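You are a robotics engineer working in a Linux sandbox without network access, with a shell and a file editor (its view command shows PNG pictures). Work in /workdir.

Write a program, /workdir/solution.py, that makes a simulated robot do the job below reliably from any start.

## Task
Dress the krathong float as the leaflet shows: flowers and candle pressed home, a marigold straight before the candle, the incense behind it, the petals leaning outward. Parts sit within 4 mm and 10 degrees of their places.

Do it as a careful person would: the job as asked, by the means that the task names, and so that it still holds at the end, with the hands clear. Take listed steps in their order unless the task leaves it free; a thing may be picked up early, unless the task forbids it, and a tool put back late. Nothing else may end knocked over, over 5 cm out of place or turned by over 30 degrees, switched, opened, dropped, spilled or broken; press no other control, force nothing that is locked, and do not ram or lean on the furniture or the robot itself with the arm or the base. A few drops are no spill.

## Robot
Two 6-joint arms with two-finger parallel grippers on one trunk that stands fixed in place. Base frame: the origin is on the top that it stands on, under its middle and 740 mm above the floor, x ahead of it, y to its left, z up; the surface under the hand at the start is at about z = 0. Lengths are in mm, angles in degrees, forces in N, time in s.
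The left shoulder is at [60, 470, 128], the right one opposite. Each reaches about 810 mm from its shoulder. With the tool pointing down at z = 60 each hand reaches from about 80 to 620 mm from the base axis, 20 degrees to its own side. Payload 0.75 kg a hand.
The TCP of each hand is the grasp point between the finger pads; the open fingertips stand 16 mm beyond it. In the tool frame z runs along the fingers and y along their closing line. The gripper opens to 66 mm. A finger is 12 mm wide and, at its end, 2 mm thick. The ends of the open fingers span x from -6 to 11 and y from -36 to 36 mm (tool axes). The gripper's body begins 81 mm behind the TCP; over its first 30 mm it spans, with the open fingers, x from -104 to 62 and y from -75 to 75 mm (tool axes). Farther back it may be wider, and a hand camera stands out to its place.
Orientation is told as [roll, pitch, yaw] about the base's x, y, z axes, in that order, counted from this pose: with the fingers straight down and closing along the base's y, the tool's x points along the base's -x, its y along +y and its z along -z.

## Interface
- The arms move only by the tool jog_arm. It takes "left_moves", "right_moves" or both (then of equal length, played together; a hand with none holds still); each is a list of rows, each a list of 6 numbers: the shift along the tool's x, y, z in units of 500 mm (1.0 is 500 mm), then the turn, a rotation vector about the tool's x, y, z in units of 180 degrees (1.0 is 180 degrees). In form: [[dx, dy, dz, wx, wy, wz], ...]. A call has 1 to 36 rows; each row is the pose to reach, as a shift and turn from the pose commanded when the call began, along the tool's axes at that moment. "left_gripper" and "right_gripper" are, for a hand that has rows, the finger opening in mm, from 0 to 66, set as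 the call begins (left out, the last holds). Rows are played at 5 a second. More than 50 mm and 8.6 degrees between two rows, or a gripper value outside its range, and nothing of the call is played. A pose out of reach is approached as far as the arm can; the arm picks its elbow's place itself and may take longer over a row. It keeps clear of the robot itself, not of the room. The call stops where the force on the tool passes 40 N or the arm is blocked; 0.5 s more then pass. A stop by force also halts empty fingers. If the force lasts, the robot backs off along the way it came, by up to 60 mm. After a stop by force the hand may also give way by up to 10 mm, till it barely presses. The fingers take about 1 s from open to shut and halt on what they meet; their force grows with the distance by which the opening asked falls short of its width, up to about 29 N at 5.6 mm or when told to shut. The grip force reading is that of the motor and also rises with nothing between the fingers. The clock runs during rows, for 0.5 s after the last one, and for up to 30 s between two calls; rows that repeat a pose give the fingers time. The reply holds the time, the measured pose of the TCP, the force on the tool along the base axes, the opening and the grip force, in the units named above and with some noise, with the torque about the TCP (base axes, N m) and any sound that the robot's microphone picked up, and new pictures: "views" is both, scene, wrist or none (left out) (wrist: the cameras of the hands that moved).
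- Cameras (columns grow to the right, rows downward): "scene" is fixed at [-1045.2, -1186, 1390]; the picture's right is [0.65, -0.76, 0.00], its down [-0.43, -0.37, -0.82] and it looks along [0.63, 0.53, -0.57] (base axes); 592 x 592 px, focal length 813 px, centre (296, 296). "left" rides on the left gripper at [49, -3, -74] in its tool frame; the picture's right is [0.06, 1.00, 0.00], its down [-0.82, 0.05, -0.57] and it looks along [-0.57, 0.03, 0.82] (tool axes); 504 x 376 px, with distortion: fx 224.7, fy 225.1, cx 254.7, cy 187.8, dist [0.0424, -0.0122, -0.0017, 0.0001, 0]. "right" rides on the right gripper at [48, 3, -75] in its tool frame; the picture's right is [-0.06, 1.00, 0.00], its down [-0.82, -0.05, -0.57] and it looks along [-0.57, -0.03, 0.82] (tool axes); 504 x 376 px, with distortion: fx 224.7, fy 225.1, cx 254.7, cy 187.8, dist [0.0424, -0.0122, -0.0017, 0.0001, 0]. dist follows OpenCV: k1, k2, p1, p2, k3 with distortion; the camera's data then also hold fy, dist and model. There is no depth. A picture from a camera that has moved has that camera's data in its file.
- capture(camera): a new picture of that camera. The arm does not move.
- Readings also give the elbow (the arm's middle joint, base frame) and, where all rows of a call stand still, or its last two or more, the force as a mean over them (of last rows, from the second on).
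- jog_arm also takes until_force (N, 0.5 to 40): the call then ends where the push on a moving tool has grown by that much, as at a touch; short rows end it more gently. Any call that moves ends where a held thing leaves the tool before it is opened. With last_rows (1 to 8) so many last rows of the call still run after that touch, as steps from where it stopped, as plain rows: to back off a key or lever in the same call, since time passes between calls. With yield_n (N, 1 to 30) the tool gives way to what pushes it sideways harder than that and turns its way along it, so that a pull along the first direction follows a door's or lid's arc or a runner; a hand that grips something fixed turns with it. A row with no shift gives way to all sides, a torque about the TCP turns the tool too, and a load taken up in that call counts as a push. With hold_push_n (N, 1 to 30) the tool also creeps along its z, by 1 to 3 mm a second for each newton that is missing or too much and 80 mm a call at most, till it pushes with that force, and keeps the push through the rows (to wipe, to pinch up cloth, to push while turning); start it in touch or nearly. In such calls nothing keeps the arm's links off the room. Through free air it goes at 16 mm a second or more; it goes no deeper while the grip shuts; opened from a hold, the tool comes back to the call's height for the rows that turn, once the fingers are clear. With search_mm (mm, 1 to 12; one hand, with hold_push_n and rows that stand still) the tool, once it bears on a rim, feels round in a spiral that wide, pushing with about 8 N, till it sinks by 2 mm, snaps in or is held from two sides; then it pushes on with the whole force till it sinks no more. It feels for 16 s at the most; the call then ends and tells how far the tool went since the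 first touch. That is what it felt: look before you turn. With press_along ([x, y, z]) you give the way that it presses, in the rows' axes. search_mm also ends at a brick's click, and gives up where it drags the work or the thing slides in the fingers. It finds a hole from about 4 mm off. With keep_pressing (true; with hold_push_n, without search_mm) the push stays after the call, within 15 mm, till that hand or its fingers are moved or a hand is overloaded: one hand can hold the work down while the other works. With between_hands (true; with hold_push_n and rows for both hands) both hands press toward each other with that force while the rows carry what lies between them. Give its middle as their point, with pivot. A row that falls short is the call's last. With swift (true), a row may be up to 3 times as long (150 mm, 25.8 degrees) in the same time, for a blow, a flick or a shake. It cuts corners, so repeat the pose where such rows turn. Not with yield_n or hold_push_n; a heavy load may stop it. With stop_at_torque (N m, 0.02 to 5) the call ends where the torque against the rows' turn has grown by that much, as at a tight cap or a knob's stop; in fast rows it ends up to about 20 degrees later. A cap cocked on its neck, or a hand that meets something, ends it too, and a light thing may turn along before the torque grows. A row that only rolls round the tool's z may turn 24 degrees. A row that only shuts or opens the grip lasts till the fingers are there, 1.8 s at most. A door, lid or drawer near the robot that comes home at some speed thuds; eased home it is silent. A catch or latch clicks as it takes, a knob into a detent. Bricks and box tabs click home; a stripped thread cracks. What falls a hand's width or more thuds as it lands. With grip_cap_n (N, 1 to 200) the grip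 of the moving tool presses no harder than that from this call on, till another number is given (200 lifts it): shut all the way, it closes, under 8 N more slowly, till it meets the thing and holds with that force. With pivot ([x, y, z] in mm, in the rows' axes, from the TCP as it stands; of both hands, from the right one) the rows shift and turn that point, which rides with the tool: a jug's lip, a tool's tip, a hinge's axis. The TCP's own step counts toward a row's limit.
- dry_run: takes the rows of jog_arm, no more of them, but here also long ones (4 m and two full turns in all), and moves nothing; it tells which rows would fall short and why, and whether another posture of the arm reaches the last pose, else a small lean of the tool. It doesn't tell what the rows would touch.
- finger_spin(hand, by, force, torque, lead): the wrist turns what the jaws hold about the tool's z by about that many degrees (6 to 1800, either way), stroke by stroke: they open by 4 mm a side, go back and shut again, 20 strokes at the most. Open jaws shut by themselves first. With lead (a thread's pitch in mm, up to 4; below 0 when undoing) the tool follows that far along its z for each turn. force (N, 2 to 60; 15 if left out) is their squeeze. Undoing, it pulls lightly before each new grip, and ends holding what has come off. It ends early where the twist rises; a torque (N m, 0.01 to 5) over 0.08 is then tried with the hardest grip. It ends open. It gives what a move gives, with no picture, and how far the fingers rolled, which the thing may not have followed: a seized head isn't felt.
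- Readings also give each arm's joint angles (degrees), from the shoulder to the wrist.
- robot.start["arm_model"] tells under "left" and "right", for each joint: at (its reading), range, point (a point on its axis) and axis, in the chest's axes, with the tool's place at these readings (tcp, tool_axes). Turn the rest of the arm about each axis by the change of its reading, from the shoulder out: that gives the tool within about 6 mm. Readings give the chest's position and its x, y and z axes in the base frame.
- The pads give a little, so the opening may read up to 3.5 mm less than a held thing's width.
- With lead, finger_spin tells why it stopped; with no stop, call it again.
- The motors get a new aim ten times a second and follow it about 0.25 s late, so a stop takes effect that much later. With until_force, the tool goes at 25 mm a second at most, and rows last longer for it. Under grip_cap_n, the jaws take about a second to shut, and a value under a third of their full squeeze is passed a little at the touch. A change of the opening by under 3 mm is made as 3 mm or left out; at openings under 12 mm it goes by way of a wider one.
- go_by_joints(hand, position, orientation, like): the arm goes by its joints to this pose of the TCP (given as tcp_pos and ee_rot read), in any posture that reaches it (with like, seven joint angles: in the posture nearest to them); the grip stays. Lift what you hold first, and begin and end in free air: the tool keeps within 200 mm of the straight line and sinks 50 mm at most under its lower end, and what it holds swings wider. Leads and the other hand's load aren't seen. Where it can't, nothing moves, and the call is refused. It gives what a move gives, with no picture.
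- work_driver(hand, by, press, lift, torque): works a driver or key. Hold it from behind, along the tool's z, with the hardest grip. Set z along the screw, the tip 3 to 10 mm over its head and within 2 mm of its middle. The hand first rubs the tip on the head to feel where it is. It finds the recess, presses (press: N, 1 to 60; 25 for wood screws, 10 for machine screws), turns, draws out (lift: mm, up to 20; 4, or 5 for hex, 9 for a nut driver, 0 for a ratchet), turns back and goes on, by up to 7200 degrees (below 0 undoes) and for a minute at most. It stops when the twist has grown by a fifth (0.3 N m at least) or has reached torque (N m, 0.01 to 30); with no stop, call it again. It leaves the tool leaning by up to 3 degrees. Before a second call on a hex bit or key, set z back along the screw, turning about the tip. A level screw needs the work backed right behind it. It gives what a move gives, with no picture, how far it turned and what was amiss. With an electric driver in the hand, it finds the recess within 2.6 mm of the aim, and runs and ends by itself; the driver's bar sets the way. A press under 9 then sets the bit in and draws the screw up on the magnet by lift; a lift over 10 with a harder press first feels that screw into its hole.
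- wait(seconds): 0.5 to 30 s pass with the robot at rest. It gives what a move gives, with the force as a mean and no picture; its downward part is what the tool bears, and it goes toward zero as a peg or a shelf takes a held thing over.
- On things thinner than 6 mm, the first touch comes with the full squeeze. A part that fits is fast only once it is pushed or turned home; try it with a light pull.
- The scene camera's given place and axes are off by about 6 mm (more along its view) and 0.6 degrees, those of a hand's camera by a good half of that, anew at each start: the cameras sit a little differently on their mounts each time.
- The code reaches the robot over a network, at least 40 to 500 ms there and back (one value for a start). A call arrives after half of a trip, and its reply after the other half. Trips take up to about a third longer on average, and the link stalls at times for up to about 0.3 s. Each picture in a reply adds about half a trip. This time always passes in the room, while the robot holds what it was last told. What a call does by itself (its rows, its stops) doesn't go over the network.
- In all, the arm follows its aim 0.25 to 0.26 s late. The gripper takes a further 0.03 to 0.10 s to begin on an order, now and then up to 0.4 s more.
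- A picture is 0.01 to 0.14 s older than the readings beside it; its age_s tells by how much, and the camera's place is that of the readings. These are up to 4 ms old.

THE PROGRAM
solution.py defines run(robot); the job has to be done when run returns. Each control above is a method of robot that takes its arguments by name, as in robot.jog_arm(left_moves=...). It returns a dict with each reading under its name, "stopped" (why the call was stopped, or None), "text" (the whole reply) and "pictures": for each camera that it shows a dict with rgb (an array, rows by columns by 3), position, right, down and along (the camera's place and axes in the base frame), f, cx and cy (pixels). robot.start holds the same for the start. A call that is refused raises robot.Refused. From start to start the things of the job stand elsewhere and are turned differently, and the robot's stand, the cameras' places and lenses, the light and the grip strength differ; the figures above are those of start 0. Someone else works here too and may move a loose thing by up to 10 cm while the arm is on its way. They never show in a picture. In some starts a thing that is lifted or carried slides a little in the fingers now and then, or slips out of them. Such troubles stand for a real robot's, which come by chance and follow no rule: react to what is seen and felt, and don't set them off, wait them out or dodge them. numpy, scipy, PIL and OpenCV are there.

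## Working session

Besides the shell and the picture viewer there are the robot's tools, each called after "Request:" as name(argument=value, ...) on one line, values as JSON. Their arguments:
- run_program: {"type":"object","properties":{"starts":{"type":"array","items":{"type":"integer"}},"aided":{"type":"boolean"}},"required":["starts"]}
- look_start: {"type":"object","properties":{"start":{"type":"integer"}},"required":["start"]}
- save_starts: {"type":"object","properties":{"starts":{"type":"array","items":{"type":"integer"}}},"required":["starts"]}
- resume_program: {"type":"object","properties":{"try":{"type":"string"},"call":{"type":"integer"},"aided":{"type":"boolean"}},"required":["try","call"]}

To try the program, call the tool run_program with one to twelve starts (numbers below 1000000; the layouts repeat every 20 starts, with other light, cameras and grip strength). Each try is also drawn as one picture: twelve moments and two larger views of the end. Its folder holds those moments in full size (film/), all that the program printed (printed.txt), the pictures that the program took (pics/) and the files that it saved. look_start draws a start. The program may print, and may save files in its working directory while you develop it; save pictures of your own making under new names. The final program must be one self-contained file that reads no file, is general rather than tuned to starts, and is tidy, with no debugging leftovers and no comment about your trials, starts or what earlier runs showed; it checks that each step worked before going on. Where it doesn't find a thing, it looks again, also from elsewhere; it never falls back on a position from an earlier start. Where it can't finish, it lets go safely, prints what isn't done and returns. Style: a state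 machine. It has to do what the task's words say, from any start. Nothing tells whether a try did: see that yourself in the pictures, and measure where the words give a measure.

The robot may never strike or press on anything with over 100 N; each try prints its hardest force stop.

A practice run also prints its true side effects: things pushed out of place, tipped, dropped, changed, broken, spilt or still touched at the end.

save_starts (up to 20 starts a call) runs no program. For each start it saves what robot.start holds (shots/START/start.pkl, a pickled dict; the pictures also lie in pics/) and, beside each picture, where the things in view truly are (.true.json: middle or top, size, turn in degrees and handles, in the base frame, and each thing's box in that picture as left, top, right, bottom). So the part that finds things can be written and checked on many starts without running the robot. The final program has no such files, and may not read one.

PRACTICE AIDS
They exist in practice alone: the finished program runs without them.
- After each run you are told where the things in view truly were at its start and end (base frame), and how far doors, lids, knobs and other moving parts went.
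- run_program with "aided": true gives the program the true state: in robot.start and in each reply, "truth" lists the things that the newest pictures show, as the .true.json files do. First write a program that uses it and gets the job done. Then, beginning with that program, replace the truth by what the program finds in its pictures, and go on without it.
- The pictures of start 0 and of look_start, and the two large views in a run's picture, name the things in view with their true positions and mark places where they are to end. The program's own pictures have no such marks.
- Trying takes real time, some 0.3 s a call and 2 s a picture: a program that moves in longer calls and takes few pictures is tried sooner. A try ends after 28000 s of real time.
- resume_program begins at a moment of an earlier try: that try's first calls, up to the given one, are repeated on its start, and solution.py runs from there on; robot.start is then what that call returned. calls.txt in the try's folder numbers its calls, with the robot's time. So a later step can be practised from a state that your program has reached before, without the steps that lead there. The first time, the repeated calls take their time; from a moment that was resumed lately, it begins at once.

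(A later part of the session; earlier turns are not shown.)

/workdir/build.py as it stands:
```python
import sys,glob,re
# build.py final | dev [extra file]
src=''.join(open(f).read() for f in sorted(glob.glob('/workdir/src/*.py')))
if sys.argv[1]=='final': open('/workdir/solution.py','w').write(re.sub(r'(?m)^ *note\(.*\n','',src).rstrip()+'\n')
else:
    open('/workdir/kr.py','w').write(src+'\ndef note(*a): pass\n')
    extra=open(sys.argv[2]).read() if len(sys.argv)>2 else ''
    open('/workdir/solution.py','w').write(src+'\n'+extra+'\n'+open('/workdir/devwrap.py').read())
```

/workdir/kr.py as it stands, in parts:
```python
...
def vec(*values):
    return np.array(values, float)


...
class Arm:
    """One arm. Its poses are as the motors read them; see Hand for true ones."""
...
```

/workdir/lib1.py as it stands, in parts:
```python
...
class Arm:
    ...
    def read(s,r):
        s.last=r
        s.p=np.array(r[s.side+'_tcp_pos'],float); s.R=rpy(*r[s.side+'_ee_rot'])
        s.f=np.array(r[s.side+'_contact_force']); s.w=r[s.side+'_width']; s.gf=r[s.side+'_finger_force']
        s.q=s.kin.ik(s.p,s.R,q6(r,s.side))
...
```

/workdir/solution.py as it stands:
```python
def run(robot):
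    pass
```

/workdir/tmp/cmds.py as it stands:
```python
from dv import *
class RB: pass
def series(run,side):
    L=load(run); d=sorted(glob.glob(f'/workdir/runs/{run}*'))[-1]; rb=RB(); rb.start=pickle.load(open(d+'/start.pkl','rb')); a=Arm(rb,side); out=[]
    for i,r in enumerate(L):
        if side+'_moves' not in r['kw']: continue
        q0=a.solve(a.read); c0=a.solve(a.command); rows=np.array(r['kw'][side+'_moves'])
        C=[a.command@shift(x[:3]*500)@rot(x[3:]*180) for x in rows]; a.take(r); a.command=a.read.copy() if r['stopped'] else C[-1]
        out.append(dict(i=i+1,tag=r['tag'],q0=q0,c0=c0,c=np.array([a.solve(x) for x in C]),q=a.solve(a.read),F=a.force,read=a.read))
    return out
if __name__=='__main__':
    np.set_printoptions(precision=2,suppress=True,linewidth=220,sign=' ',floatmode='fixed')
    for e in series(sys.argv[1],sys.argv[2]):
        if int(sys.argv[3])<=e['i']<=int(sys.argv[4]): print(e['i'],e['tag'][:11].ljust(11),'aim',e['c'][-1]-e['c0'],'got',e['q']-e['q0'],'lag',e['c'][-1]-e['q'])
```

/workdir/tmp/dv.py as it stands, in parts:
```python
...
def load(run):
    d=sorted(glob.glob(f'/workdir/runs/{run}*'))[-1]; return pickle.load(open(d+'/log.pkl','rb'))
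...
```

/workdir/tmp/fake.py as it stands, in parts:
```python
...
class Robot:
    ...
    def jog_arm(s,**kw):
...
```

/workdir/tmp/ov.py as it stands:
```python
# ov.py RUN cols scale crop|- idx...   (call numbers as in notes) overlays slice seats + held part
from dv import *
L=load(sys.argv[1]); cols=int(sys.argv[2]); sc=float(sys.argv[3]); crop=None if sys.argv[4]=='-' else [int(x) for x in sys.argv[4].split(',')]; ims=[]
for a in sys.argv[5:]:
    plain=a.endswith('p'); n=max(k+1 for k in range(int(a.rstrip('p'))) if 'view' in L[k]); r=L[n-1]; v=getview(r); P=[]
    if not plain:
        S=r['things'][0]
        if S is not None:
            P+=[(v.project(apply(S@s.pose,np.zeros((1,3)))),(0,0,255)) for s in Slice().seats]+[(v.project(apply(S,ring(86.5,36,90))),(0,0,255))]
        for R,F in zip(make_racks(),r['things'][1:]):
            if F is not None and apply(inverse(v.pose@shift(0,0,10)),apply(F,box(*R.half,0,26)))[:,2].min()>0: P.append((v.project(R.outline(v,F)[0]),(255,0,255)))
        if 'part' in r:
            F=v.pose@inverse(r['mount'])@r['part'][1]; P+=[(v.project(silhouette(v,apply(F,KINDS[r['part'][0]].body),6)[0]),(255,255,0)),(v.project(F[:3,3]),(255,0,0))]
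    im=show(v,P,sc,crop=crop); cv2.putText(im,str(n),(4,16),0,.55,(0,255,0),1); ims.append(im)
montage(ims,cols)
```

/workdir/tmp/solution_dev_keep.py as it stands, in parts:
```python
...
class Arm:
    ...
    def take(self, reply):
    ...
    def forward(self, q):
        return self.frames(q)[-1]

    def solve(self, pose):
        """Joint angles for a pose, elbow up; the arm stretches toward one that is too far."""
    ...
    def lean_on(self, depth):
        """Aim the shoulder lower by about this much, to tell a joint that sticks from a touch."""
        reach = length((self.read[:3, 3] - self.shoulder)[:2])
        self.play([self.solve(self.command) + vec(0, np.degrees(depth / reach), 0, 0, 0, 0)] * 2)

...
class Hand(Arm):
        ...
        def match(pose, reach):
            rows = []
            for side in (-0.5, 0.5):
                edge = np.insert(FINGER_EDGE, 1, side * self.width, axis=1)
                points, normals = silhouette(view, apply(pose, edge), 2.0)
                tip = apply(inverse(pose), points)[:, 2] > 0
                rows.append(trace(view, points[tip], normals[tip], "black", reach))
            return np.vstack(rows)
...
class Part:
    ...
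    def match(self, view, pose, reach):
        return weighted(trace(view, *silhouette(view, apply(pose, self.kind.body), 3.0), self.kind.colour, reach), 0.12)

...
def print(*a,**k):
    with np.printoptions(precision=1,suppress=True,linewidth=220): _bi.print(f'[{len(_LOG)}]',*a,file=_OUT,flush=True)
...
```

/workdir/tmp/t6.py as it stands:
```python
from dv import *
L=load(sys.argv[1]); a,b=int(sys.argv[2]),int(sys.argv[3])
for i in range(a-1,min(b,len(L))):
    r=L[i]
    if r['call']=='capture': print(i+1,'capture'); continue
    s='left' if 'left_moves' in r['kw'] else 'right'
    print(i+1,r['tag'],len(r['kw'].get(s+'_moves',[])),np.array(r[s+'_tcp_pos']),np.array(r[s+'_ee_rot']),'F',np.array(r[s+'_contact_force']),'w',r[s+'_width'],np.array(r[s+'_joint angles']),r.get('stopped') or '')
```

```bash
cd /workdir/tmp && python - <<'E'
from dv import *
L=load('052_start131')
for i in range(485,575):
    r=L[i]
    if r['call']=='capture': continue
    print(i+1,r['tag'][:20].ljust(20),np.array(r['left_contact_force']),r['left_finger_force'],r['left_width'],r['kw'].get('left_gripper',''))
E
```

```text
487 go<pick              [ 0.4 -0.4  2.7] 0.0 28.9 
488 creep<pick           [-1.5  1.6  1. ] 0.1 28.9 
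489 grip<pick            [-1.2  0.   1.3] 17.7 4.8 1.5
490 go<draw_out          [ 1.1  1.  -4.1] 17.5 4.8 
491 travel<carry         [-4.9  6.7 -2.7] 17.8 4.8 
492 travel<carry         [ 1.3 -1.7  1.9] 17.8 4.8 
494 go<align             [ 0.3 -0.7  1.4] 17.8 4.8 
496 creep<align          [-3.9  6.2 -0.9] 17.1 4.8 
497 creep<align          [-1.8  0.7  1.9] 17.6 4.8 
499 creep<enter          [-3.8  5.7  0.2] 17.7 4.8 
500 go<sink              [-0.6 -1.   2.2] 17.5 4.8 
501 go<sink              [-0.5  1.9  2. ] 17.6 4.8 
502 go<sink              [-0.7  2.2  1.7] 18.2 4.8 
503 bear<push<press      [ 0.9 -3.  10.2] 18.8 5.2 
504 bear<relax<release   [-6.  11.1 -0.9] 17.3 4.8 
505 grip<release         [-3.   5.1 -0.8] 0.0 25.9 26.0
506 go<inspect           [-5.7  8.8 -1.6] 0.0 25.9 
508 travel<pick          [ 4.3 -2.7  1.6] 0.0 28.9 28.0
509 travel<pick          [ 0.3 -1.3  3.2] 0.1 28.9 28.0
511 go<pick              [0.9 0.9 2.9] 0.0 28.9 
512 creep<pick           [-0.9  0.3  1.3] 0.1 28.9 
513 grip<pick            [-0.4  1.3  2.2] 20.0 4.8 1.5
514 go<draw_out          [-0.1  1.6 -3.7] 20.2 4.4 
515 travel<carry         [-0.3 -1.1  1.9] 19.8 4.4 
517 go<align             [0.1 0.2 2.1] 19.7 4.4 
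519 creep<align          [ 0.6 -1.9  2.6] 20.0 4.4 
520 creep<align          [-1.   0.1  1.3] 20.0 4.4 
522 creep<enter          [-0.8  4.5  1.7] 20.0 4.4 
523 lean_on<enter        [0.  3.  1.4] 19.6 4.4 
524 go<sink              [ 0.4 -3.4  2.1] 19.6 4.4 
525 go<sink              [ 0.4 -2.   2.9] 19.8 4.4 
526 go<sink              [-0.5 -1.5  5.9] 20.1 4.4 
527 bear<relax<release   [-0.1 -3.1 -0.2] 20.1 4.4 
528 grip<release         [-0.5 -2.2 -1. ] 0.1 25.5 26.0
529 go<inspect           [-0.1 -0.4 -4.6] 0.0 25.5 
531 travel<pick          [0.3 0.8 2.2] 0.1 28.5 28.0
533 go<pick              [ 0.3 -0.1  2.4] 0.0 28.5 
534 creep<pick           [-1.4  0.9  0.6] 0.0 28.5 
535 grip<pick            [-0.3 -0.4  1. ] 17.8 4.8 1.5
536 go<draw_out          [-0.3  0.1 -3.8] 17.9 4.8 
537 travel<carry         [ 1.2 -2.1  2.1] 18.1 4.8 
539 go<align             [  5.1 -11.9   1. ] 17.9 4.8 
541 creep<align          [-4.1  6.6 -2.2] 17.7 4.8 
542 creep<align          [-0.3 -1.4  2.1] 17.5 4.8 
544 creep<enter          [-3.1  5.3 -0.1] 17.3 4.8 
545 go<sink              [ 1.8 -4.4  2.4] 18.1 4.8 
546 go<sink              [ 1.9 -5.5  1.7] 17.7 4.8 
547 go<sink              [ 3.7 -7.   6.8] 18.0 4.8 
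548 bear<relax<release   [-2.5  3.7 -2.7] 18.0 4.8 
549 grip<release         [-1.1  1.8 -1.4] 0.1 25.9 26.0
550 go<inspect           [-5.2 12.4 -2.7] 0.0 25.9 
552 travel<pick          [-0.4 -1.8  2.6] 0.0 28.9 28.0
554 go<pick              [1.2 0.2 3.2] 0.0 28.9 
555 go<pick              [ 0.9 -0.6  2.7] 0.1 28.9 
556 creep<pick           [-3.1  2.   0. ] 0.2 28.9 
557 grip<pick            [-3.8  0.8  0.1] 19.5 4.8 1.5
558 go<draw_out          [ 0.3  0.1 -3.5] 19.1 4.8 
559 travel<carry         [ 0.3 -2.1  2.2] 18.7 4.8 
561 go<align             [ 1.1 -6.5  0.4] 19.0 4.8 
563 creep<align          [-1.6  4.7 -0.2] 18.7 4.8 
564 creep<align          [-0.8  4.8 -0.3] 18.6 4.8 
566 creep<enter          [-1.9  6.6 -1.4] 18.8 4.8 
567 go<sink              [-2.   8.5 -1.1] 18.6 4.8 
568 go<sink              [-2.9  7.6 -0.6] 18.6 4.8 
569 go<sink              [-1.5  2.2  4.8] 18.9 4.8 
570 bear<push<press      [-0.2 -4.6 12.6] 18.0 4.4 
571 bear<relax<release   [-2.9 12.2 -1.2] 17.9 4.4 
572 grip<release         [-2.2  7.2 -0.6] 0.0 26.3 26.0
573 go<inspect           [-2.2 12.3 -2.9] 0.2 26.3 
575 travel<finish        [ 1.6 -1.6  1.5] 0.1 26.3 
```

Request:
resume_program(try="052_start131", call=558, aided=true)

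```text
start 131: the program ran to its end; ended at 1076 s after 0 calls; force stops 0; side effects: krathong petal is still touched; picture: runs/055_start131/film.png
truly, at the start (base frame, mm): banana trunk slice middle [365.0, 4.0, 18.0], turned -77.0 degrees; folded leaf petal middle [261.0, 366.0, 50.0], turned -109.0 degrees; folded leaf petal middle [231.0, 281.0, 50.0], turned -109.0 degrees; folded leaf petal middle [315.0, 347.0, 50.0], turned -109.0 degrees; folded leaf petal middle [285.0, 262.0, 50.0], turned -109.0 degrees; folded leaf petal middle [370.0, 327.0, 50.0], turned -109.0 degrees; folded leaf petal middle [340.0, 242.0, 50.0], turned -109.0 degrees; folded leaf petal middle [425.0, 308.0, 50.0], turned -109.0 degrees; folded leaf petal middle [395.0, 223.0, 50.0], turned -109.0 degrees; incense stick middle [323.0, -354.0, 74.0], turned -96.0 degrees; incense stick middle [373.0, -359.0, 74.0], turned -96.0 degrees; incense stick middle [423.0, -364.0, 74.0], turned -96.0 degrees; marigold flower middle [167.0, -167.0, 28.0], turned -92.0 degrees; globe amaranth flower middle [165.0, -222.0, 27.0], turned -92.0 degrees; marigold flower middle [222.0, -170.0, 28.0], turned -92.0 degrees; globe amaranth flower middle [220.0, -225.0, 27.0], turned -92.0 degrees
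truly, at the end (base frame, mm): banana trunk slice middle [210.0, 78.0, 18.0], turned -88.0 degrees; folded leaf petal middle [246.0, -1.0, 60.0], turned 24.0 degrees; folded leaf petal middle [131.0, 42.0, 60.0], turned -66.0 degrees; folded leaf petal middle [128.0, 108.0, 60.0], turned -111.0 degrees; folded leaf petal middle [291.0, 48.0, 60.0], turned 69.0 degrees; folded leaf petal middle [289.0, 114.0, 60.0], turned 114.0 degrees; folded leaf petal middle [175.0, 158.0, 60.0], turned -156.0 degrees; folded leaf petal middle [241.0, 159.0, 60.0], turned 159.0 degrees; incense stick middle [220.0, 94.0, 84.0], turned 129.0 degrees; incense stick middle [229.0, 83.0, 84.0], turned 114.0 degrees; incense stick middle [225.0, 64.0, 84.0], turned 54.0 degrees; marigold flower middle [263.0, 80.0, 38.0], turned 102.0 degrees; globe amaranth flower middle [171.0, 115.0, 37.0], turned 64.0 degrees; marigold flower middle [157.0, 77.0, 38.0], turned -101.0 degrees; globe amaranth flower middle [173.0, 40.0, 37.0], turned -144.0 degrees; marigold flower middle [208.0, 131.0, 38.0], turned -149.0 degrees
```

Request:
resume_program(try="052_start131", call=569, aided=true)

```text
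start 131: the program ran to its end; ended at 1096 s after 0 calls; force stops 0; side effects: krathong petal is still touched; picture: runs/056_start131/film.png
truly, at the start (base frame, mm): banana trunk slice middle [365.0, 4.0, 18.0], turned -77.0 degrees; folded leaf petal middle [261.0, 366.0, 50.0], turned -109.0 degrees; folded leaf petal middle [231.0, 281.0, 50.0], turned -109.0 degrees; folded leaf petal middle [315.0, 347.0, 50.0], turned -109.0 degrees; folded leaf petal middle [285.0, 262.0, 50.0], turned -109.0 degrees; folded leaf petal middle [370.0, 327.0, 50.0], turned -109.0 degrees; folded leaf petal middle [340.0, 242.0, 50.0], turned -109.0 degrees; folded leaf petal middle [425.0, 308.0, 50.0], turned -109.0 degrees; folded leaf petal middle [395.0, 223.0, 50.0], turned -109.0 degrees; incense stick middle [323.0, -354.0, 74.0], turned -96.0 degrees; incense stick middle [373.0, -359.0, 74.0], turned -96.0 degrees; incense stick middle [423.0, -364.0, 74.0], turned -96.0 degrees; marigold flower middle [167.0, -167.0, 28.0], turned -92.0 degrees; globe amaranth flower middle [165.0, -222.0, 27.0], turned -92.0 degrees; marigold flower middle [222.0, -170.0, 28.0], turned -92.0 degrees; globe amaranth flower middle [220.0, -225.0, 27.0], turned -92.0 degrees
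truly, at the end (base frame, mm): banana trunk slice middle [210.0, 78.0, 18.0], turned -88.0 degrees; folded leaf petal middle [180.0, -3.0, 61.0], turned -20.0 degrees; folded leaf petal middle [246.0, -1.0, 60.0], turned 24.0 degrees; folded leaf petal middle [128.0, 108.0, 60.0], turned -111.0 degrees; folded leaf petal middle [291.0, 48.0, 60.0], turned 69.0 degrees; folded leaf petal middle [289.0, 114.0, 60.0], turned 114.0 degrees; folded leaf petal middle [175.0, 158.0, 60.0], turned -156.0 degrees; folded leaf petal middle [241.0, 159.0, 60.0], turned 159.0 degrees; incense stick middle [220.0, 94.0, 84.0], turned 129.0 degrees; incense stick middle [229.0, 83.0, 84.0], turned 114.0 degrees; incense stick middle [225.0, 64.0, 84.0], turned 54.0 degrees; marigold flower middle [263.0, 80.0, 38.0], turned 102.0 degrees; globe amaranth flower middle [171.0, 115.0, 37.0], turned 64.0 degrees; globe amaranth flower middle [173.0, 40.0, 37.0], turned -144.0 degrees; marigold flower middle [208.0, 131.0, 38.0], turned -149.0 degrees; globe amaranth flower middle [248.0, 42.0, 37.0], turned -142.0 degrees
```

```bash
cd /workdir/tmp && awk -F'[][]' '$2>=551' ../runs/052_start131/notes.txt | grep -vE "agree|== " | cut -c1-150; python ov.py 052_start131 3 0.9 - 560p 565p 574p
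```

```text
[551] slice [217.4  84.4] -86.9 trim [0.1 0.  0. ] n 267 doubt [0.66, 0.64, 0.74, 0.27, 0.28, 0.42]
[551] beyond 0.04
[551] after True 1.0
[551] petal pick cost 0.06 [264.8 370.9   8. ] [-28.7 -27.2 149.3   3.5  44.7  77.3] 61.18
[553] petal rack [332.6 301. ] -17.6 trim [0.6 0.  0.2] n 83 doubt [0.81, 1.46, 1.23, 0.38, 0.29, 0.34]
[553] moved [-0.6 -1.   0.   0.   0.   0.6] shown 1.0
[556] creep [ 3.   0.7 -1.5] left over [-0.4  0.7  0.3]
[557] width 4.8 [ 0.4 -0.5 -1.2  1.4  1.3 -0.6]
[558] place cost 0.0 seat 19 [-76.5  35.   64.    5.   90.3 -57.6]
[560] slice [217.8  83.5] -86.9 trim [-0.  0.  0.] n 265 doubt [0.94, 0.72, 1.16, 0.51, 0.58, 0.42]
[560] in hand [-0.1  0.1 -0.1  0.6  0.1 -0.1] slide 0.1 31 31 [ 0.1 -0.  -0. ]
[560] off [-0.4  3.6 21.6] turn [ 1.4 -1.7 -0. ]
[562] slice [217.6  83.6] -86.9 trim [0. 0. 0.] n 267 doubt [0.62, 0.41, 0.61, 0.23, 0.25, 0.4]
[562] in hand [-0.1  0.1 -0.1  0.6  0.  -0.1] slide 0.1 31 31 [ 0.1 -0.1  0. ]
[562] off [ 3.5 -1.4 19.8] turn [-0.2 -0.2 -0.1]
[563] creep [ 1.3 -0.7  0.1] left over [ 0.7 -0.4  2. ]
[564] creep [ 0.3  0.1 -0.2] left over [0.6 0.1 0.3]
[565] slice [217.6  83.7] -86.9 trim [0.1 0.1 0. ] n 221 doubt [0.94, 0.54, 0.7, 0.26, 0.29, 0.59]
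[565] in hand [-0.2  0.2 -0.1  0.5  0.  -0.1] slide 0.1 31 31 [ 0.1 -0.  -0. ]
[565] off [-0.5 -0.6  4.1] turn [1.1 1.  0.2]
[566] creep [ 0.9  0.1 -0.1] left over [ 0.3 -0.3  1.3]
[566] probe [-0.3  0.3 -4.8] [-1.9  6.6 -1.4]
[566] entered [-0.3  0.3 -4.8] [-1.9  6.6 -1.4]
[567] sunk -11.18 [-2.   8.5 -1.1] 4.8
[568] sunk -13.78 [-2.9  7.6 -0.6] 4.8
[569] sunk -17.41 [-1.5  2.2  4.8] 4.8
[570] press 7 [  0.2  -2.5 -14.    0.7   0.1  -0.2] [-0.2 -4.6 12.6] False -18.68
[574] slice [217.9  82.1] -86.5 trim [0.1 0.1 0.1] n 212 doubt [1.24, 0.77, 0.85, 0.3, 0.33, 0.66]
[574] beyond 0.05
[574] after True 1.0
(338, 1362, 3)
```

View /workdir/tmp/a.jpg

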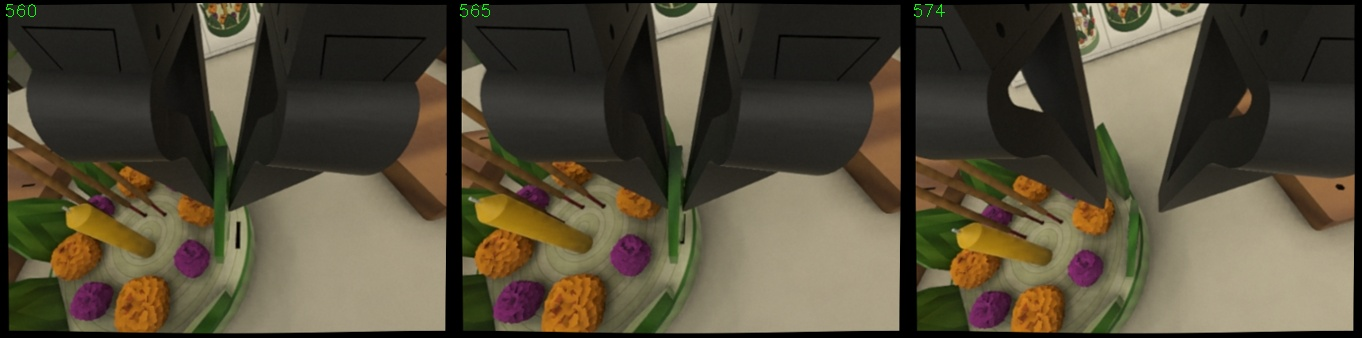

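Request:
resume_program(try="052_start131", call=570, aided=true)

```text
start 131: the program ran to its end; ended at 1097 s after 0 calls; force stops 0; side effects: krathong petal broken; krathong petal is still touched; picture: runs/057_start131/film.png
truly, at the start (base frame, mm): banana trunk slice middle [365.0, 4.0, 18.0], turned -77.0 degrees; folded leaf petal middle [261.0, 366.0, 50.0], turned -109.0 degrees; folded leaf petal middle [231.0, 281.0, 50.0], turned -109.0 degrees; folded leaf petal middle [315.0, 347.0, 50.0], turned -109.0 degrees; folded leaf petal middle [285.0, 262.0, 50.0], turned -109.0 degrees; folded leaf petal middle [370.0, 327.0, 50.0], turned -109.0 degrees; folded leaf petal middle [340.0, 242.0, 50.0], turned -109.0 degrees; folded leaf petal middle [425.0, 308.0, 50.0], turned -109.0 degrees; folded leaf petal middle [395.0, 223.0, 50.0], turned -109.0 degrees; incense stick middle [323.0, -354.0, 74.0], turned -96.0 degrees; incense stick middle [373.0, -359.0, 74.0], turned -96.0 degrees; incense stick middle [423.0, -364.0, 74.0], turned -96.0 degrees; marigold flower middle [167.0, -167.0, 28.0], turned -92.0 degrees; globe amaranth flower middle [165.0, -222.0, 27.0], turned -92.0 degrees; marigold flower middle [222.0, -170.0, 28.0], turned -92.0 degrees; globe amaranth flower middle [220.0, -225.0, 27.0], turned -92.0 degrees
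truly, at the end (base frame, mm): banana trunk slice middle [210.0, 78.0, 18.0], turned -88.0 degrees; folded leaf petal middle [180.0, -5.0, 60.0], turned -20.0 degrees; folded leaf petal middle [247.0, -1.0, 60.0], turned 25.0 degrees; folded leaf petal middle [131.0, 41.0, 60.0], turned -65.0 degrees; folded leaf petal middle [291.0, 48.0, 60.0], turned 70.0 degrees; folded leaf petal middle [289.0, 114.0, 60.0], turned 115.0 degrees; folded leaf petal middle [174.0, 157.0, 60.0], turned -155.0 degrees; folded leaf petal middle [240.0, 159.0, 60.0], turned 160.0 degrees; incense stick middle [220.0, 93.0, 84.0], turned 129.0 degrees; incense stick middle [229.0, 82.0, 84.0], turned 115.0 degrees; incense stick middle [225.0, 63.0, 84.0], turned 55.0 degrees; marigold flower middle [263.0, 80.0, 38.0], turned 102.0 degrees; globe amaranth flower middle [171.0, 114.0, 37.0], turned 65.0 degrees; marigold flower middle [157.0, 76.0, 38.0], turned -101.0 degrees; globe amaranth flower middle [174.0, 39.0, 37.0], turned -143.0 degrees; marigold flower middle [208.0, 131.0, 38.0], turned -149.0 degrees
```

```bash
cd /workdir/tmp && python cmds.py 052_start131 left 563 573; python t6.py 052_start131 566 573
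```

```text
563 creep<align aim [-0.22  2.67 -0.45 -0.62  0.14 -0.35] got [ 0.02  1.48  0.08 -0.97 -0.02 -0.23] lag [-0.00  0.61 -0.42 -0.54  0.11  0.12]
564 creep<align aim [ 0.00  0.29 -0.00  0.13 -0.22  0.00] got [-0.03  0.31  0.03  0.05 -0.25 -0.02] lag [ 0.02  0.59 -0.45 -0.46  0.14  0.14]
566 creep<enter aim [ 0.00  0.91  0.00  0.05 -0.19 -0.00] got [ 0.01  1.11 -0.09  0.05 -0.22  0.08] lag [ 0.01  0.39 -0.36 -0.46  0.16  0.05]
567 go<sink     aim [ 0.23  0.66 -0.11  0.00 -0.04  0.13] got [-0.00  0.96 -0.35  0.03  0.19 -0.03] lag [ 0.24  0.10 -0.12 -0.49 -0.07  0.21]
568 go<sink     aim [-0.00  0.88 -0.63  0.03  0.55 -0.00] got [ 0.03  0.68 -0.62 -0.03  0.44  0.08] lag [ 0.21  0.30 -0.13 -0.43  0.04  0.13]
569 go<sink     aim [ 0.03  0.85 -0.11 -0.03 -0.24  0.04] got [ 0.02  0.78 -0.63 -0.10  0.26 -0.03] lag [ 0.22  0.37  0.39 -0.36 -0.46  0.19]
570 bear<push<p aim [-0.03 -0.63  1.95  0.05 -2.39 -0.00] got [-0.13 -0.71  1.33  0.18 -1.67  0.05] lag [ 0.32  0.44  1.01 -0.49 -1.18  0.14]
571 bear<relax< aim [-0.08 -0.20 -2.33  0.03  1.87  0.08] got [ 0.13  0.45 -1.47 -0.07  1.29 -0.03] lag [ 0.11 -0.21  0.14 -0.39 -0.60  0.26]
572 grip<releas aim [ 0.00  0.00  0.00  0.00  0.00  0.00] got [ 0.01  0.07 -0.15  0.16 -0.25  0.07] lag [ 0.10 -0.28  0.29 -0.55 -0.36  0.19]
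573 go<inspect  aim [ -0.60   1.84 -11.09   0.05   9.41   0.21] got [ -0.11   1.34 -10.60  -0.06   8.96   0.08] lag [-0.39  0.23 -0.19 -0.44  0.09  0.32]
566 creep<enter 5 [177.4  -5.6  91.6] [  9.7   6.2 -18.3] F [-1.9  6.6 -1.4] w 4.8 [76.1 38.2  0.  59.4  0.1 93.9 57.3] 
567 go<sink 1 [177.5  -5.7  85.1] [ 10.4   6.6 -18.2] F [-2.   8.5 -1.1] w 4.8 [76.1 39.2  0.  58.9  0.1 94.2 57.2] 
568 go<sink 1 [177.8  -6.2  82.4] [ 10.8   6.9 -18.2] F [-2.9  7.6 -0.6] w 4.8 [76.1 39.9  0.  58.3  0.1 94.6 57.2] 
569 go<sink 2 [177.9  -7.3  78.7] [ 11.1   7.2 -18.1] F [-1.5  2.2  4.8] w 4.8 [76.1 40.6  0.  57.8  0.1 94.8 57.2] 
570 bear<push<press 2 [177.6  -8.1  77.6] [ 10.3   6.5 -18.4] F [-0.2 -4.6 12.6] w 4.4 [76.2 39.9  0.  59.1  0.  93.2 57.2] 
571 bear<relax<release 2 [178.8  -9.2  81.2] [ 10.5   6.7 -18.2] F [-2.9 12.2 -1.2] w 4.4 [76.1 40.4  0.  57.6  0.1 94.5 57.1] 
572 grip<release 2 [179.8 -10.4  81.1] [ 10.3   6.4 -18.3] F [-2.2  7.2 -0.6] w 26.3 [76.  40.4  0.  57.5 -0.1 94.1 57.1] 
573 go<inspect 5 [180.6 -18.7 123.6] [ 10.    6.3 -18.5] F [-2.2 12.3 -2.9] w 26.3 [ 76.2  41.8   0.   46.8  -0.1 103.3  57.1] 
```

```bash
cd /workdir && cat > tmp/x_lean.py <<'E'
def run(robot):
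    a=Arm(robot,'left'); a.command=a.forward(a.solve(a.read)+vec(0.22,0.37,0.39,-0.36,-0.46,0.19))
    for k in range(8):
        a.lean_on(2.5); print(k,a.force,a.read[:3,3],a.width,a.reply['left_finger_force'])
E
python build.py dev tmp/x_lean.py
```

```text
(no output)
```

Request:
resume_program(try="052_start131", call=569, aided=true)

```text
start 131: the program ran to its end; ended at 1106 s after 8 calls; force stops 0; side effects: krathong petal broken; krathong petal is still touched; picture: runs/058_start131/film.png
truly, at the start (base frame, mm): banana trunk slice middle [365.0, 4.0, 18.0], turned -77.0 degrees; folded leaf petal middle [261.0, 366.0, 50.0], turned -109.0 degrees; folded leaf petal middle [231.0, 281.0, 50.0], turned -109.0 degrees; folded leaf petal middle [315.0, 347.0, 50.0], turned -109.0 degrees; folded leaf petal middle [285.0, 262.0, 50.0], turned -109.0 degrees; folded leaf petal middle [370.0, 327.0, 50.0], turned -109.0 degrees; folded leaf petal middle [340.0, 242.0, 50.0], turned -109.0 degrees; folded leaf petal middle [425.0, 308.0, 50.0], turned -109.0 degrees; folded leaf petal middle [395.0, 223.0, 50.0], turned -109.0 degrees; incense stick middle [323.0, -354.0, 74.0], turned -96.0 degrees; incense stick middle [373.0, -359.0, 74.0], turned -96.0 degrees; incense stick middle [423.0, -364.0, 74.0], turned -96.0 degrees; marigold flower middle [167.0, -167.0, 28.0], turned -92.0 degrees; globe amaranth flower middle [165.0, -222.0, 27.0], turned -92.0 degrees; marigold flower middle [222.0, -170.0, 28.0], turned -92.0 degrees; globe amaranth flower middle [220.0, -225.0, 27.0], turned -92.0 degrees
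truly, at the end (base frame, mm): banana trunk slice middle [210.0, 78.0, 18.0], turned -88.0 degrees; folded leaf petal middle [180.0, -4.0, 60.0], turned -21.0 degrees; folded leaf petal middle [246.0, -1.0, 60.0], turned 24.0 degrees; folded leaf petal middle [131.0, 42.0, 60.0], turned -66.0 degrees; folded leaf petal middle [291.0, 48.0, 60.0], turned 69.0 degrees; folded leaf petal middle [289.0, 114.0, 60.0], turned 114.0 degrees; folded leaf petal middle [174.0, 157.0, 60.0], turned -156.0 degrees; folded leaf petal middle [241.0, 159.0, 60.0], turned 159.0 degrees; incense stick middle [220.0, 93.0, 84.0], turned 129.0 degrees; incense stick middle [229.0, 82.0, 84.0], turned 115.0 degrees; incense stick middle [225.0, 64.0, 84.0], turned 55.0 degrees; marigold flower middle [263.0, 80.0, 38.0], turned 102.0 degrees; globe amaranth flower middle [171.0, 114.0, 37.0], turned 64.0 degrees; marigold flower middle [157.0, 76.0, 38.0], turned -101.0 degrees; globe amaranth flower middle [174.0, 39.0, 37.0], turned -144.0 degrees; marigold flower middle [208.0, 131.0, 38.0], turned -149.0 degrees
[7] 6 [-1.9  7.  16.3] [177.7  -7.4  74.7] 4.1 19.3
[8] 7 [-1.5  3.9 17.5] [178.5  -6.9  72.2] 4.1 19.6
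```

```bash
cd /workdir && cat runs/058*/notes.txt
```

```text
[1] 0 [-1.6  3.   6.7] [177.8  -7.2  78.3] 4.4 18.0
[2] 1 [-4.   9.5  7.4] [177.8  -7.3  78.2] 4.4 18.2
[3] 2 [-2.9  5.9  9.3] [177.7  -7.4  78.1] 4.4 18.1
[4] 3 [-1.9  5.9 11.7] [177.5  -7.7  77.5] 4.4 17.1
[5] 4 [-2.3  6.  13.5] [177.3  -7.7  77.1] 4.1 18.3
[6] 5 [-1.1 -0.3 17. ] [177.3  -7.7  76.7] 4.1 19.4
[7] 6 [-1.9  7.  16.3] [177.7  -7.4  74.7] 4.1 19.3
[8] 7 [-1.5  3.9 17.5] [178.5  -6.9  72.2] 4.1 19.6
```

```bash
cd /workdir && sed -i 's/range(8)/range(4)/' tmp/x_lean.py && python build.py dev tmp/x_lean.py; cd tmp; python - <<'E'
from dv import *
import collections
# vertical force readings in petal presses
out=[]
for pat in ('037','043','051','052'):
  for d in sorted(glob.glob(f'/workdir/runs/{pat}*')):
    L=pickle.load(open(d+'/log.pkl','rb'))
    for i,r in enumerate(L):
        if 'push<press' in r['tag'] and 'left_moves' in r['kw']: out.append((round(r['left_contact_force'][2],1),r['left_finger_force'],r['left_width'],d[-8:],i+1))
print(len(out)); print(sorted(out)[::-1][:25]); print(np.percentile([o[0] for o in out],[10,50,90]))
E
```

```text
153
[(15.3, 20.0, 4.8, 'start121', 498), (14.7, 17.3, 4.9, 'start143', 400), (14.4, 18.1, 5.1, 'start135', 578), (14.3, 17.5, 4.8, '_start73', 589), (13.3, 18.3, 4.8, 'start128', 465), (13.1, 17.5, 5.2, 'start128', 581), (13.1, 16.5, 4.8, 'start126', 623), (13.0, 18.0, 4.8, 'start124', 656), (12.7, 17.2, 5.1, 'start126', 554), (12.6, 18.0, 4.4, 'start131', 570), (12.6, 17.5, 4.8, '_start73', 541), (12.5, 18.0, 4.9, 'start137', 498), (12.4, 19.2, 4.7, '_start72', 461), (12.0, 17.0, 5.1, 'start156', 541), (11.6, 18.3, 5.0, '_start77', 421), (11.5, 17.8, 5.1, '_start78', 499), (11.4, 18.5, 5.0, 'start139', 551), (11.4, 18.2, 5.1, 'start120', 505), (11.2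, 14.3, 5.2, 'start123', 711), (11.0, 17.2, 5.0, 'start140', 621), (11.0, 16.1, 4.9, 'start134', 513), (10.8, 18.4, 4.5, '_start77', 515), (10.5, 18.8, 4.8, '_start89', 554), (10.4, 17.0, 4.8, 'start128', 580), (10.2, 20.0, 4.7, '_start72', 506)]
[ 4.   7.4 11.5]
```

Request:
resume_program(try="052_start131", call=569, aided=true)

```text
start 131: the program ran to its end; ended at 1101 s after 4 calls; force stops 0; side effects: krathong petal broken; krathong petal is still touched; picture: runs/059_start131/film.png
truly, at the start (base frame, mm): banana trunk slice middle [365.0, 4.0, 18.0], turned -77.0 degrees; folded leaf petal middle [261.0, 366.0, 50.0], turned -109.0 degrees; folded leaf petal middle [231.0, 281.0, 50.0], turned -109.0 degrees; folded leaf petal middle [315.0, 347.0, 50.0], turned -109.0 degrees; folded leaf petal middle [285.0, 262.0, 50.0], turned -109.0 degrees; folded leaf petal middle [370.0, 327.0, 50.0], turned -109.0 degrees; folded leaf petal middle [340.0, 242.0, 50.0], turned -109.0 degrees; folded leaf petal middle [425.0, 308.0, 50.0], turned -109.0 degrees; folded leaf petal middle [395.0, 223.0, 50.0], turned -109.0 degrees; incense stick middle [323.0, -354.0, 74.0], turned -96.0 degrees; incense stick middle [373.0, -359.0, 74.0], turned -96.0 degrees; incense stick middle [423.0, -364.0, 74.0], turned -96.0 degrees; marigold flower middle [167.0, -167.0, 28.0], turned -92.0 degrees; globe amaranth flower middle [165.0, -222.0, 27.0], turned -92.0 degrees; marigold flower middle [222.0, -170.0, 28.0], turned -92.0 degrees; globe amaranth flower middle [220.0, -225.0, 27.0], turned -92.0 degrees
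truly, at the end (base frame, mm): banana trunk slice middle [210.0, 78.0, 18.0], turned -88.0 degrees; folded leaf petal middle [180.0, -4.0, 60.0], turned -21.0 degrees; folded leaf petal middle [246.0, -1.0, 60.0], turned 24.0 degrees; folded leaf petal middle [131.0, 42.0, 60.0], turned -66.0 degrees; folded leaf petal middle [291.0, 48.0, 60.0], turned 69.0 degrees; folded leaf petal middle [289.0, 114.0, 60.0], turned 114.0 degrees; folded leaf petal middle [174.0, 158.0, 60.0], turned -156.0 degrees; folded leaf petal middle [241.0, 159.0, 60.0], turned 159.0 degrees; incense stick middle [220.0, 93.0, 84.0], turned 129.0 degrees; incense stick middle [229.0, 83.0, 84.0], turned 114.0 degrees; incense stick middle [225.0, 64.0, 84.0], turned 54.0 degrees; marigold flower middle [263.0, 80.0, 38.0], turned 102.0 degrees; globe amaranth flower middle [171.0, 114.0, 37.0], turned 64.0 degrees; marigold flower middle [157.0, 76.0, 38.0], turned -101.0 degrees; globe amaranth flower middle [174.0, 40.0, 37.0], turned -144.0 degrees; marigold flower middle [208.0, 131.0, 38.0], turned -149.0 degrees
[3] 2 [-2.9  5.9  9.3] [177.7  -7.4  78.1] 4.4 18.1
[4] 3 [-1.9  5.9 11.7] [177.5  -7.7  77.5] 4.4 17.1
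```

```bash
cd /workdir && sed -i 's/range(4)/range(2)/' tmp/x_lean.py && python build.py dev tmp/x_lean.py
```

```text
(no output)
```

Request:
resume_program(try="052_start131", call=569, aided=true)

```text
start 131: the program ran to its end; ended at 1099 s after 2 calls; force stops 0; side effects: krathong petal is still touched; picture: runs/060_start131/film.png
truly, at the start (base frame, mm): banana trunk slice middle [365.0, 4.0, 18.0], turned -77.0 degrees; folded leaf petal middle [261.0, 366.0, 50.0], turned -109.0 degrees; folded leaf petal middle [231.0, 281.0, 50.0], turned -109.0 degrees; folded leaf petal middle [315.0, 347.0, 50.0], turned -109.0 degrees; folded leaf petal middle [285.0, 262.0, 50.0], turned -109.0 degrees; folded leaf petal middle [370.0, 327.0, 50.0], turned -109.0 degrees; folded leaf petal middle [340.0, 242.0, 50.0], turned -109.0 degrees; folded leaf petal middle [425.0, 308.0, 50.0], turned -109.0 degrees; folded leaf petal middle [395.0, 223.0, 50.0], turned -109.0 degrees; incense stick middle [323.0, -354.0, 74.0], turned -96.0 degrees; incense stick middle [373.0, -359.0, 74.0], turned -96.0 degrees; incense stick middle [423.0, -364.0, 74.0], turned -96.0 degrees; marigold flower middle [167.0, -167.0, 28.0], turned -92.0 degrees; globe amaranth flower middle [165.0, -222.0, 27.0], turned -92.0 degrees; marigold flower middle [222.0, -170.0, 28.0], turned -92.0 degrees; globe amaranth flower middle [220.0, -225.0, 27.0], turned -92.0 degrees
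truly, at the end (base frame, mm): banana trunk slice middle [210.0, 78.0, 18.0], turned -88.0 degrees; folded leaf petal middle [180.0, -4.0, 61.0], turned -20.0 degrees; folded leaf petal middle [246.0, -1.0, 60.0], turned 24.0 degrees; folded leaf petal middle [131.0, 42.0, 60.0], turned -66.0 degrees; folded leaf petal middle [291.0, 48.0, 60.0], turned 69.0 degrees; folded leaf petal middle [289.0, 114.0, 60.0], turned 114.0 degrees; folded leaf petal middle [175.0, 158.0, 60.0], turned -156.0 degrees; folded leaf petal middle [241.0, 159.0, 60.0], turned 159.0 degrees; incense stick middle [220.0, 94.0, 84.0], turned 129.0 degrees; incense stick middle [229.0, 83.0, 84.0], turned 114.0 degrees; incense stick middle [225.0, 64.0, 84.0], turned 54.0 degrees; marigold flower middle [263.0, 80.0, 38.0], turned 102.0 degrees; globe amaranth flower middle [171.0, 115.0, 37.0], turned 64.0 degrees; marigold flower middle [157.0, 77.0, 38.0], turned -101.0 degrees; globe amaranth flower middle [173.0, 40.0, 37.0], turned -144.0 degrees; marigold flower middle [208.0, 131.0, 38.0], turned -149.0 degrees
[1] 0 [-1.6  3.   6.7] [177.8  -7.2  78.3] 4.4 18.0
[2] 1 [-4.   9.5  7.4] [177.8  -7.3  78.2] 4.4 18.2
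```

```bash
cd /workdir && cat > tmp/x_rep.py <<'E'
SHUT=2.3; LEANS=2
def run(robot):
    L=_pk.load(open('/workdir/runs/052_start131/log.pkl','rb'))
    for i in range(556,569):
        r=L[i]
        if r['call']=='capture': robot.wait(seconds=1.0); continue
        kw=dict(r['kw'])
        if 'left_gripper' in kw: kw['left_gripper']=SHUT
        o=robot.jog_arm(**kw); print(i+1,o['left_contact_force'],o['left_tcp_pos'],o['left_width'],o['left_finger_force'])
    a=Arm(robot,'left'); a.take(o); a.command=a.forward(a.solve(a.read)+vec(0.22,0.37,0.39,-0.36,-0.46,0.19))
    for k in range(6):
        a.lean_on(2.5); print(k,a.force,a.read[:3,3],a.width,a.reply['left_finger_force'])
E
python build.py dev tmp/x_rep.py
```

```text
(no output)
```

Request:
resume_program(try="052_start131", call=556, aided=true)

```text
start 131: the program ran to its end; ended at 1105 s after 19 calls; force stops 0; side effects: krathong petal broken; krathong petal is still touched; picture: runs/061_start131/film.png
truly, at the start (base frame, mm): banana trunk slice middle [365.0, 4.0, 18.0], turned -77.0 degrees; folded leaf petal middle [261.0, 366.0, 50.0], turned -109.0 degrees; folded leaf petal middle [231.0, 281.0, 50.0], turned -109.0 degrees; folded leaf petal middle [315.0, 347.0, 50.0], turned -109.0 degrees; folded leaf petal middle [285.0, 262.0, 50.0], turned -109.0 degrees; folded leaf petal middle [370.0, 327.0, 50.0], turned -109.0 degrees; folded leaf petal middle [340.0, 242.0, 50.0], turned -109.0 degrees; folded leaf petal middle [425.0, 308.0, 50.0], turned -109.0 degrees; folded leaf petal middle [395.0, 223.0, 50.0], turned -109.0 degrees; incense stick middle [323.0, -354.0, 74.0], turned -96.0 degrees; incense stick middle [373.0, -359.0, 74.0], turned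 -96.0 degrees; incense stick middle [423.0, -364.0, 74.0], turned -96.0 degrees; marigold flower middle [167.0, -167.0, 28.0], turned -92.0 degrees; globe amaranth flower middle [165.0, -222.0, 27.0], turned -92.0 degrees; marigold flower middle [222.0, -170.0, 28.0], turned -92.0 degrees; globe amaranth flower middle [220.0, -225.0, 27.0], turned -92.0 degrees
truly, at the end (base frame, mm): banana trunk slice middle [210.0, 78.0, 18.0], turned -88.0 degrees; folded leaf petal middle [180.0, -4.0, 60.0], turned -21.0 degrees; folded leaf petal middle [246.0, -1.0, 60.0], turned 24.0 degrees; folded leaf petal middle [131.0, 42.0, 60.0], turned -66.0 degrees; folded leaf petal middle [128.0, 108.0, 60.0], turned -111.0 degrees; folded leaf petal middle [291.0, 48.0, 60.0], turned 69.0 degrees; folded leaf petal middle [289.0, 114.0, 60.0], turned 114.0 degrees; folded leaf petal middle [174.0, 157.0, 60.0], turned -156.0 degrees; folded leaf petal middle [240.0, 159.0, 60.0], turned 159.0 degrees; incense stick middle [220.0, 93.0, 84.0], turned 129.0 degrees; incense stick middle [229.0, 82.0, 84.0], turned 115.0 degrees; incense stick middle [225.0, 64.0, 84.0], turned 55.0 degrees; marigold flower middle [263.0, 80.0, 38.0], turned 102.0 degrees; globe amaranth flower middle [171.0, 114.0, 37.0], turned 64.0 degrees; marigold flower middle [157.0, 76.0, 38.0], turned -101.0 degrees; globe amaranth flower middle [174.0, 39.0, 37.0], turned -144.0 degrees
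[18] 4 [-3.7  9.4 12.6] [177.2  -7.4  76. ] 4.1 17.0
[19] 5 [-2.4  9.6 12.2] [178.2  -6.8  72.7] 4.4 15.3
```

```bash
cd /workdir && cat runs/061*/notes.txt
```

```text
[1] 557 [0.3, 1.8, 0.0] [250.2, 362.4, 68.0] 4.8 18.8
[2] 558 [-0.9, 0.2, -3.4] [249.9, 361.4, 104.9] 4.8 18.7
[3] 559 [1.6, -2.4, 1.9] [175.1, -1.7, 118.3] 4.8 18.9
[5] 561 [1.7, -7.6, -0.1] [179.4, -4.8, 115.8] 4.8 18.8
[7] 563 [-0.2, 2.9, 0.4] [176.3, -4.7, 103.7] 4.8 18.8
[8] 564 [-0.2, 4.4, 0.2] [177.2, -5.4, 100.7] 4.8 18.7
[10] 566 [-2.1, 10.3, -1.9] [177.4, -5.4, 89.9] 4.8 18.8
[11] 567 [-3.5, 7.3, -0.6] [177.4, -5.7, 86.3] 4.8 18.4
[12] 568 [-2.5, 8.8, -0.5] [177.6, -6.1, 81.8] 4.8 18.8
[13] 569 [-2.5, 8.5, 2.7] [177.6, -6.5, 78.3] 4.8 18.4
[14] 0 [-1.2  1.1  8. ] [177.5  -7.   78.1] 4.4 17.8
[15] 1 [-3.8  9.5  7.9] [177.6  -7.   77.8] 4.4 17.9
[16] 2 [-4.1  9.8  8.5] [177.5  -7.3  77.4] 4.4 17.9
[17] 3 [-1.6  4.7 11. ] [177.4  -7.4  76.9] 4.4 17.1
[18] 4 [-3.7  9.4 12.6] [177.2  -7.4  76. ] 4.1 17.0
[19] 5 [-2.4  9.6 12.2] [178.2  -6.8  72.7] 4.4 15.3
```

```bash
cd /workdir/tmp && python - <<'E'
import re,glob,numpy as np
rows={'petal':[],'incense':[]}
for pat in ('037','038','043','051','052'):
  for d in sorted(glob.glob(f'/workdir/runs/{pat}*')):
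    kind=None; cur=None
    for l in open(d+'/notes.txt'):
        m=re.match(r'\[(\d+)\] (\w+) pick cost',l)
        if m: kind=m[2]
        if '== take_over' in l: kind='petal'
        m=re.match(r'\[(\d+)\] sunk (\S+) \[(.*?)\]',l)
        if m: last=(float(m[2]),float(m[3].split()[2]))
        if '== press' in l and kind in rows: cur=[d[-8:],l.split(']')[0][1:],last]; rows[kind].append(cur)
        m=re.match(r'\[(\d+)\] press (\d+) \[.*?\] \[(.*?)\] \w+ (\S+)',l)
        if m and kind in rows: cur.append((float(m[4]),float(m[3].split()[2])))
for k,v in rows.items():
    dep=18 if k=='petal' else 22
    print(k,len(v),'pushes',np.bincount([len(c)-3 for c in v]))
    a=np.array([[c[2][0]+dep,c[-1][0]+dep,c[2][1]] for c in v]); print(' before',np.percentile(a[:,0],[0,5,50,95,100]).round(1),'after',np.percentile(a[:,1],[0,5,50,95,100]).round(1))
    for c in v:
        if c[2][0]-c[-1][0]>3.5 or c[-1][0]+dep>2.5 or c[2][0]+dep>3.5: print('  ',c)
E
```

```text
petal 416 pushes [230 140  46]
 before [-1.9 -0.6  0.4  2.2  5.8] after [-4.7 -1.8 -0.1  1.1  4.6]
   ['_start41', '502', (-15.19, 3.0), (-18.24, 2.9), (-19.19, 11.5)]
   ['_start43', '575', (-15.9, 1.8), (-18.67, 3.6), (-19.63, 13.0)]
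   ['_start44', '667', (-12.18, 2.9), (-13.24, 1.1), (-16.97, 3.4)]
   ['_start61', '512', (-13.85, 2.9), (-14.9, 1.6), (-17.79, 7.3)]
   ['_start62', '541', (-14.07, 2.5), (-16.94, 3.6), (-17.74, 10.8)]
   ['_start64', '538', (-13.82, 3.5), (-17.2, 1.1), (-19.51, 11.4)]
   ['_start69', '751', (-12.73, 9.6), (-13.0, 8.4), (-13.39, 10.7)]
   ['_start72', '459', (-15.91, 2.2), (-18.19, 4.0), (-19.45, 12.4)]
   ['_start73', '539', (-17.24, 2.8), (-19.88, 3.7), (-21.03, 12.6)]
   ['_start73', '587', (-16.77, 2.2), (-20.2, 3.5), (-21.28, 14.3)]
   ['_start77', '513', (-14.7, 2.8), (-18.1, 2.3), (-19.69, 10.8)]
   ['_start78', '497', (-17.69, 2.4), (-19.93, 4.9), (-21.31, 11.5)]
   ['_start79', '419', (-12.67, 9.5), (-13.31, 8.6), (-14.81, 13.2)]
   ['_start80', '448', (-16.7, 3.0), (-22.11, 4.5), (-22.71, 15.3)]
   ['start121', '545', (-13.27, 2.5), (-17.77, -0.6), (-19.38, 8.2)]
   ['start126', '552', (-14.0, 2.9), (-17.86, 4.1), (-18.7, 12.7)]
   ['start128', '606', (-12.6, 3.6), (-14.01, 3.0), (-17.8, 8.5)]
   ['start135', '576', (-14.59, 3.7), (-18.38, 2.8), (-18.94, 14.4)]
   ['start138', '552', (-14.52, 2.8), (-17.63, 2.5), (-18.39, 9.0)]
incense 157 pushes [ 33 116   8]
 before [-1.7 -1.2  0.2  4.2  8. ] after [-27.8  -2.1  -0.7   0.7   2. ]
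   ['_start60', '299', (-14.02, 8.8), (-20.91, 4.0), (-21.48, 18.2)]
   ['_start69', '572', (-22.14, 4.5), (-33.9, 2.7), (-49.75, 4.1)]
   ['_start70', '324', (-18.96, 7.6), (-22.74, 7.5)]
   ['_start73', '354', (-18.31, 3.8), (-21.92, 9.2)]
   ['_start75', '302', (-19.56, 7.1), (-23.75, 6.4)]
   ['_start75', '341', (-18.77, 6.8), (-23.4, 6.6)]
   ['_start75', '367', (-15.4, 5.1), (-19.53, 4.5), (-19.96, 12.3)]
   ['_start77', '326', (-14.49, 8.6), (-21.44, 3.3), (-22.08, 14.3)]
   ['_start77', '353', (-18.43, 9.9), (-22.18, 8.1)]
   ['_start89', '344', (-18.46, 2.3), (-22.92, 8.1)]
   ['start121', '353', (-16.23, 13.0), (-23.08, 9.8)]
   ['start124', '410', (-18.57, 3.0), (-22.86, 12.0)]
   ['start136', '349', (-16.32, 14.1), (-21.5, 7.0)]
   ['start140', '326', (-18.59, 2.7), (-22.28, 8.9)]
   ['start159', '340', (-19.16, 9.8), (-24.08, 7.1)]
   ['start131', '299', (-17.96, 3.2), (-22.35, 9.7)]
   ['start132', '338', (-17.15, 2.8), (-23.04, 3.2), (-23.07, 14.1)]
   ['start133', '359', (-19.21, 3.2), (-22.72, 8.4)]
   ['start135', '370', (-18.3, 8.7), (-22.83, 7.8)]
   ['start143', '351', (-17.14, 5.6), (-19.24, 10.2), (-20.17, 15.9)]
   ['start156', '380', (-16.12, 11.9), (-21.7, 9.0)]
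```

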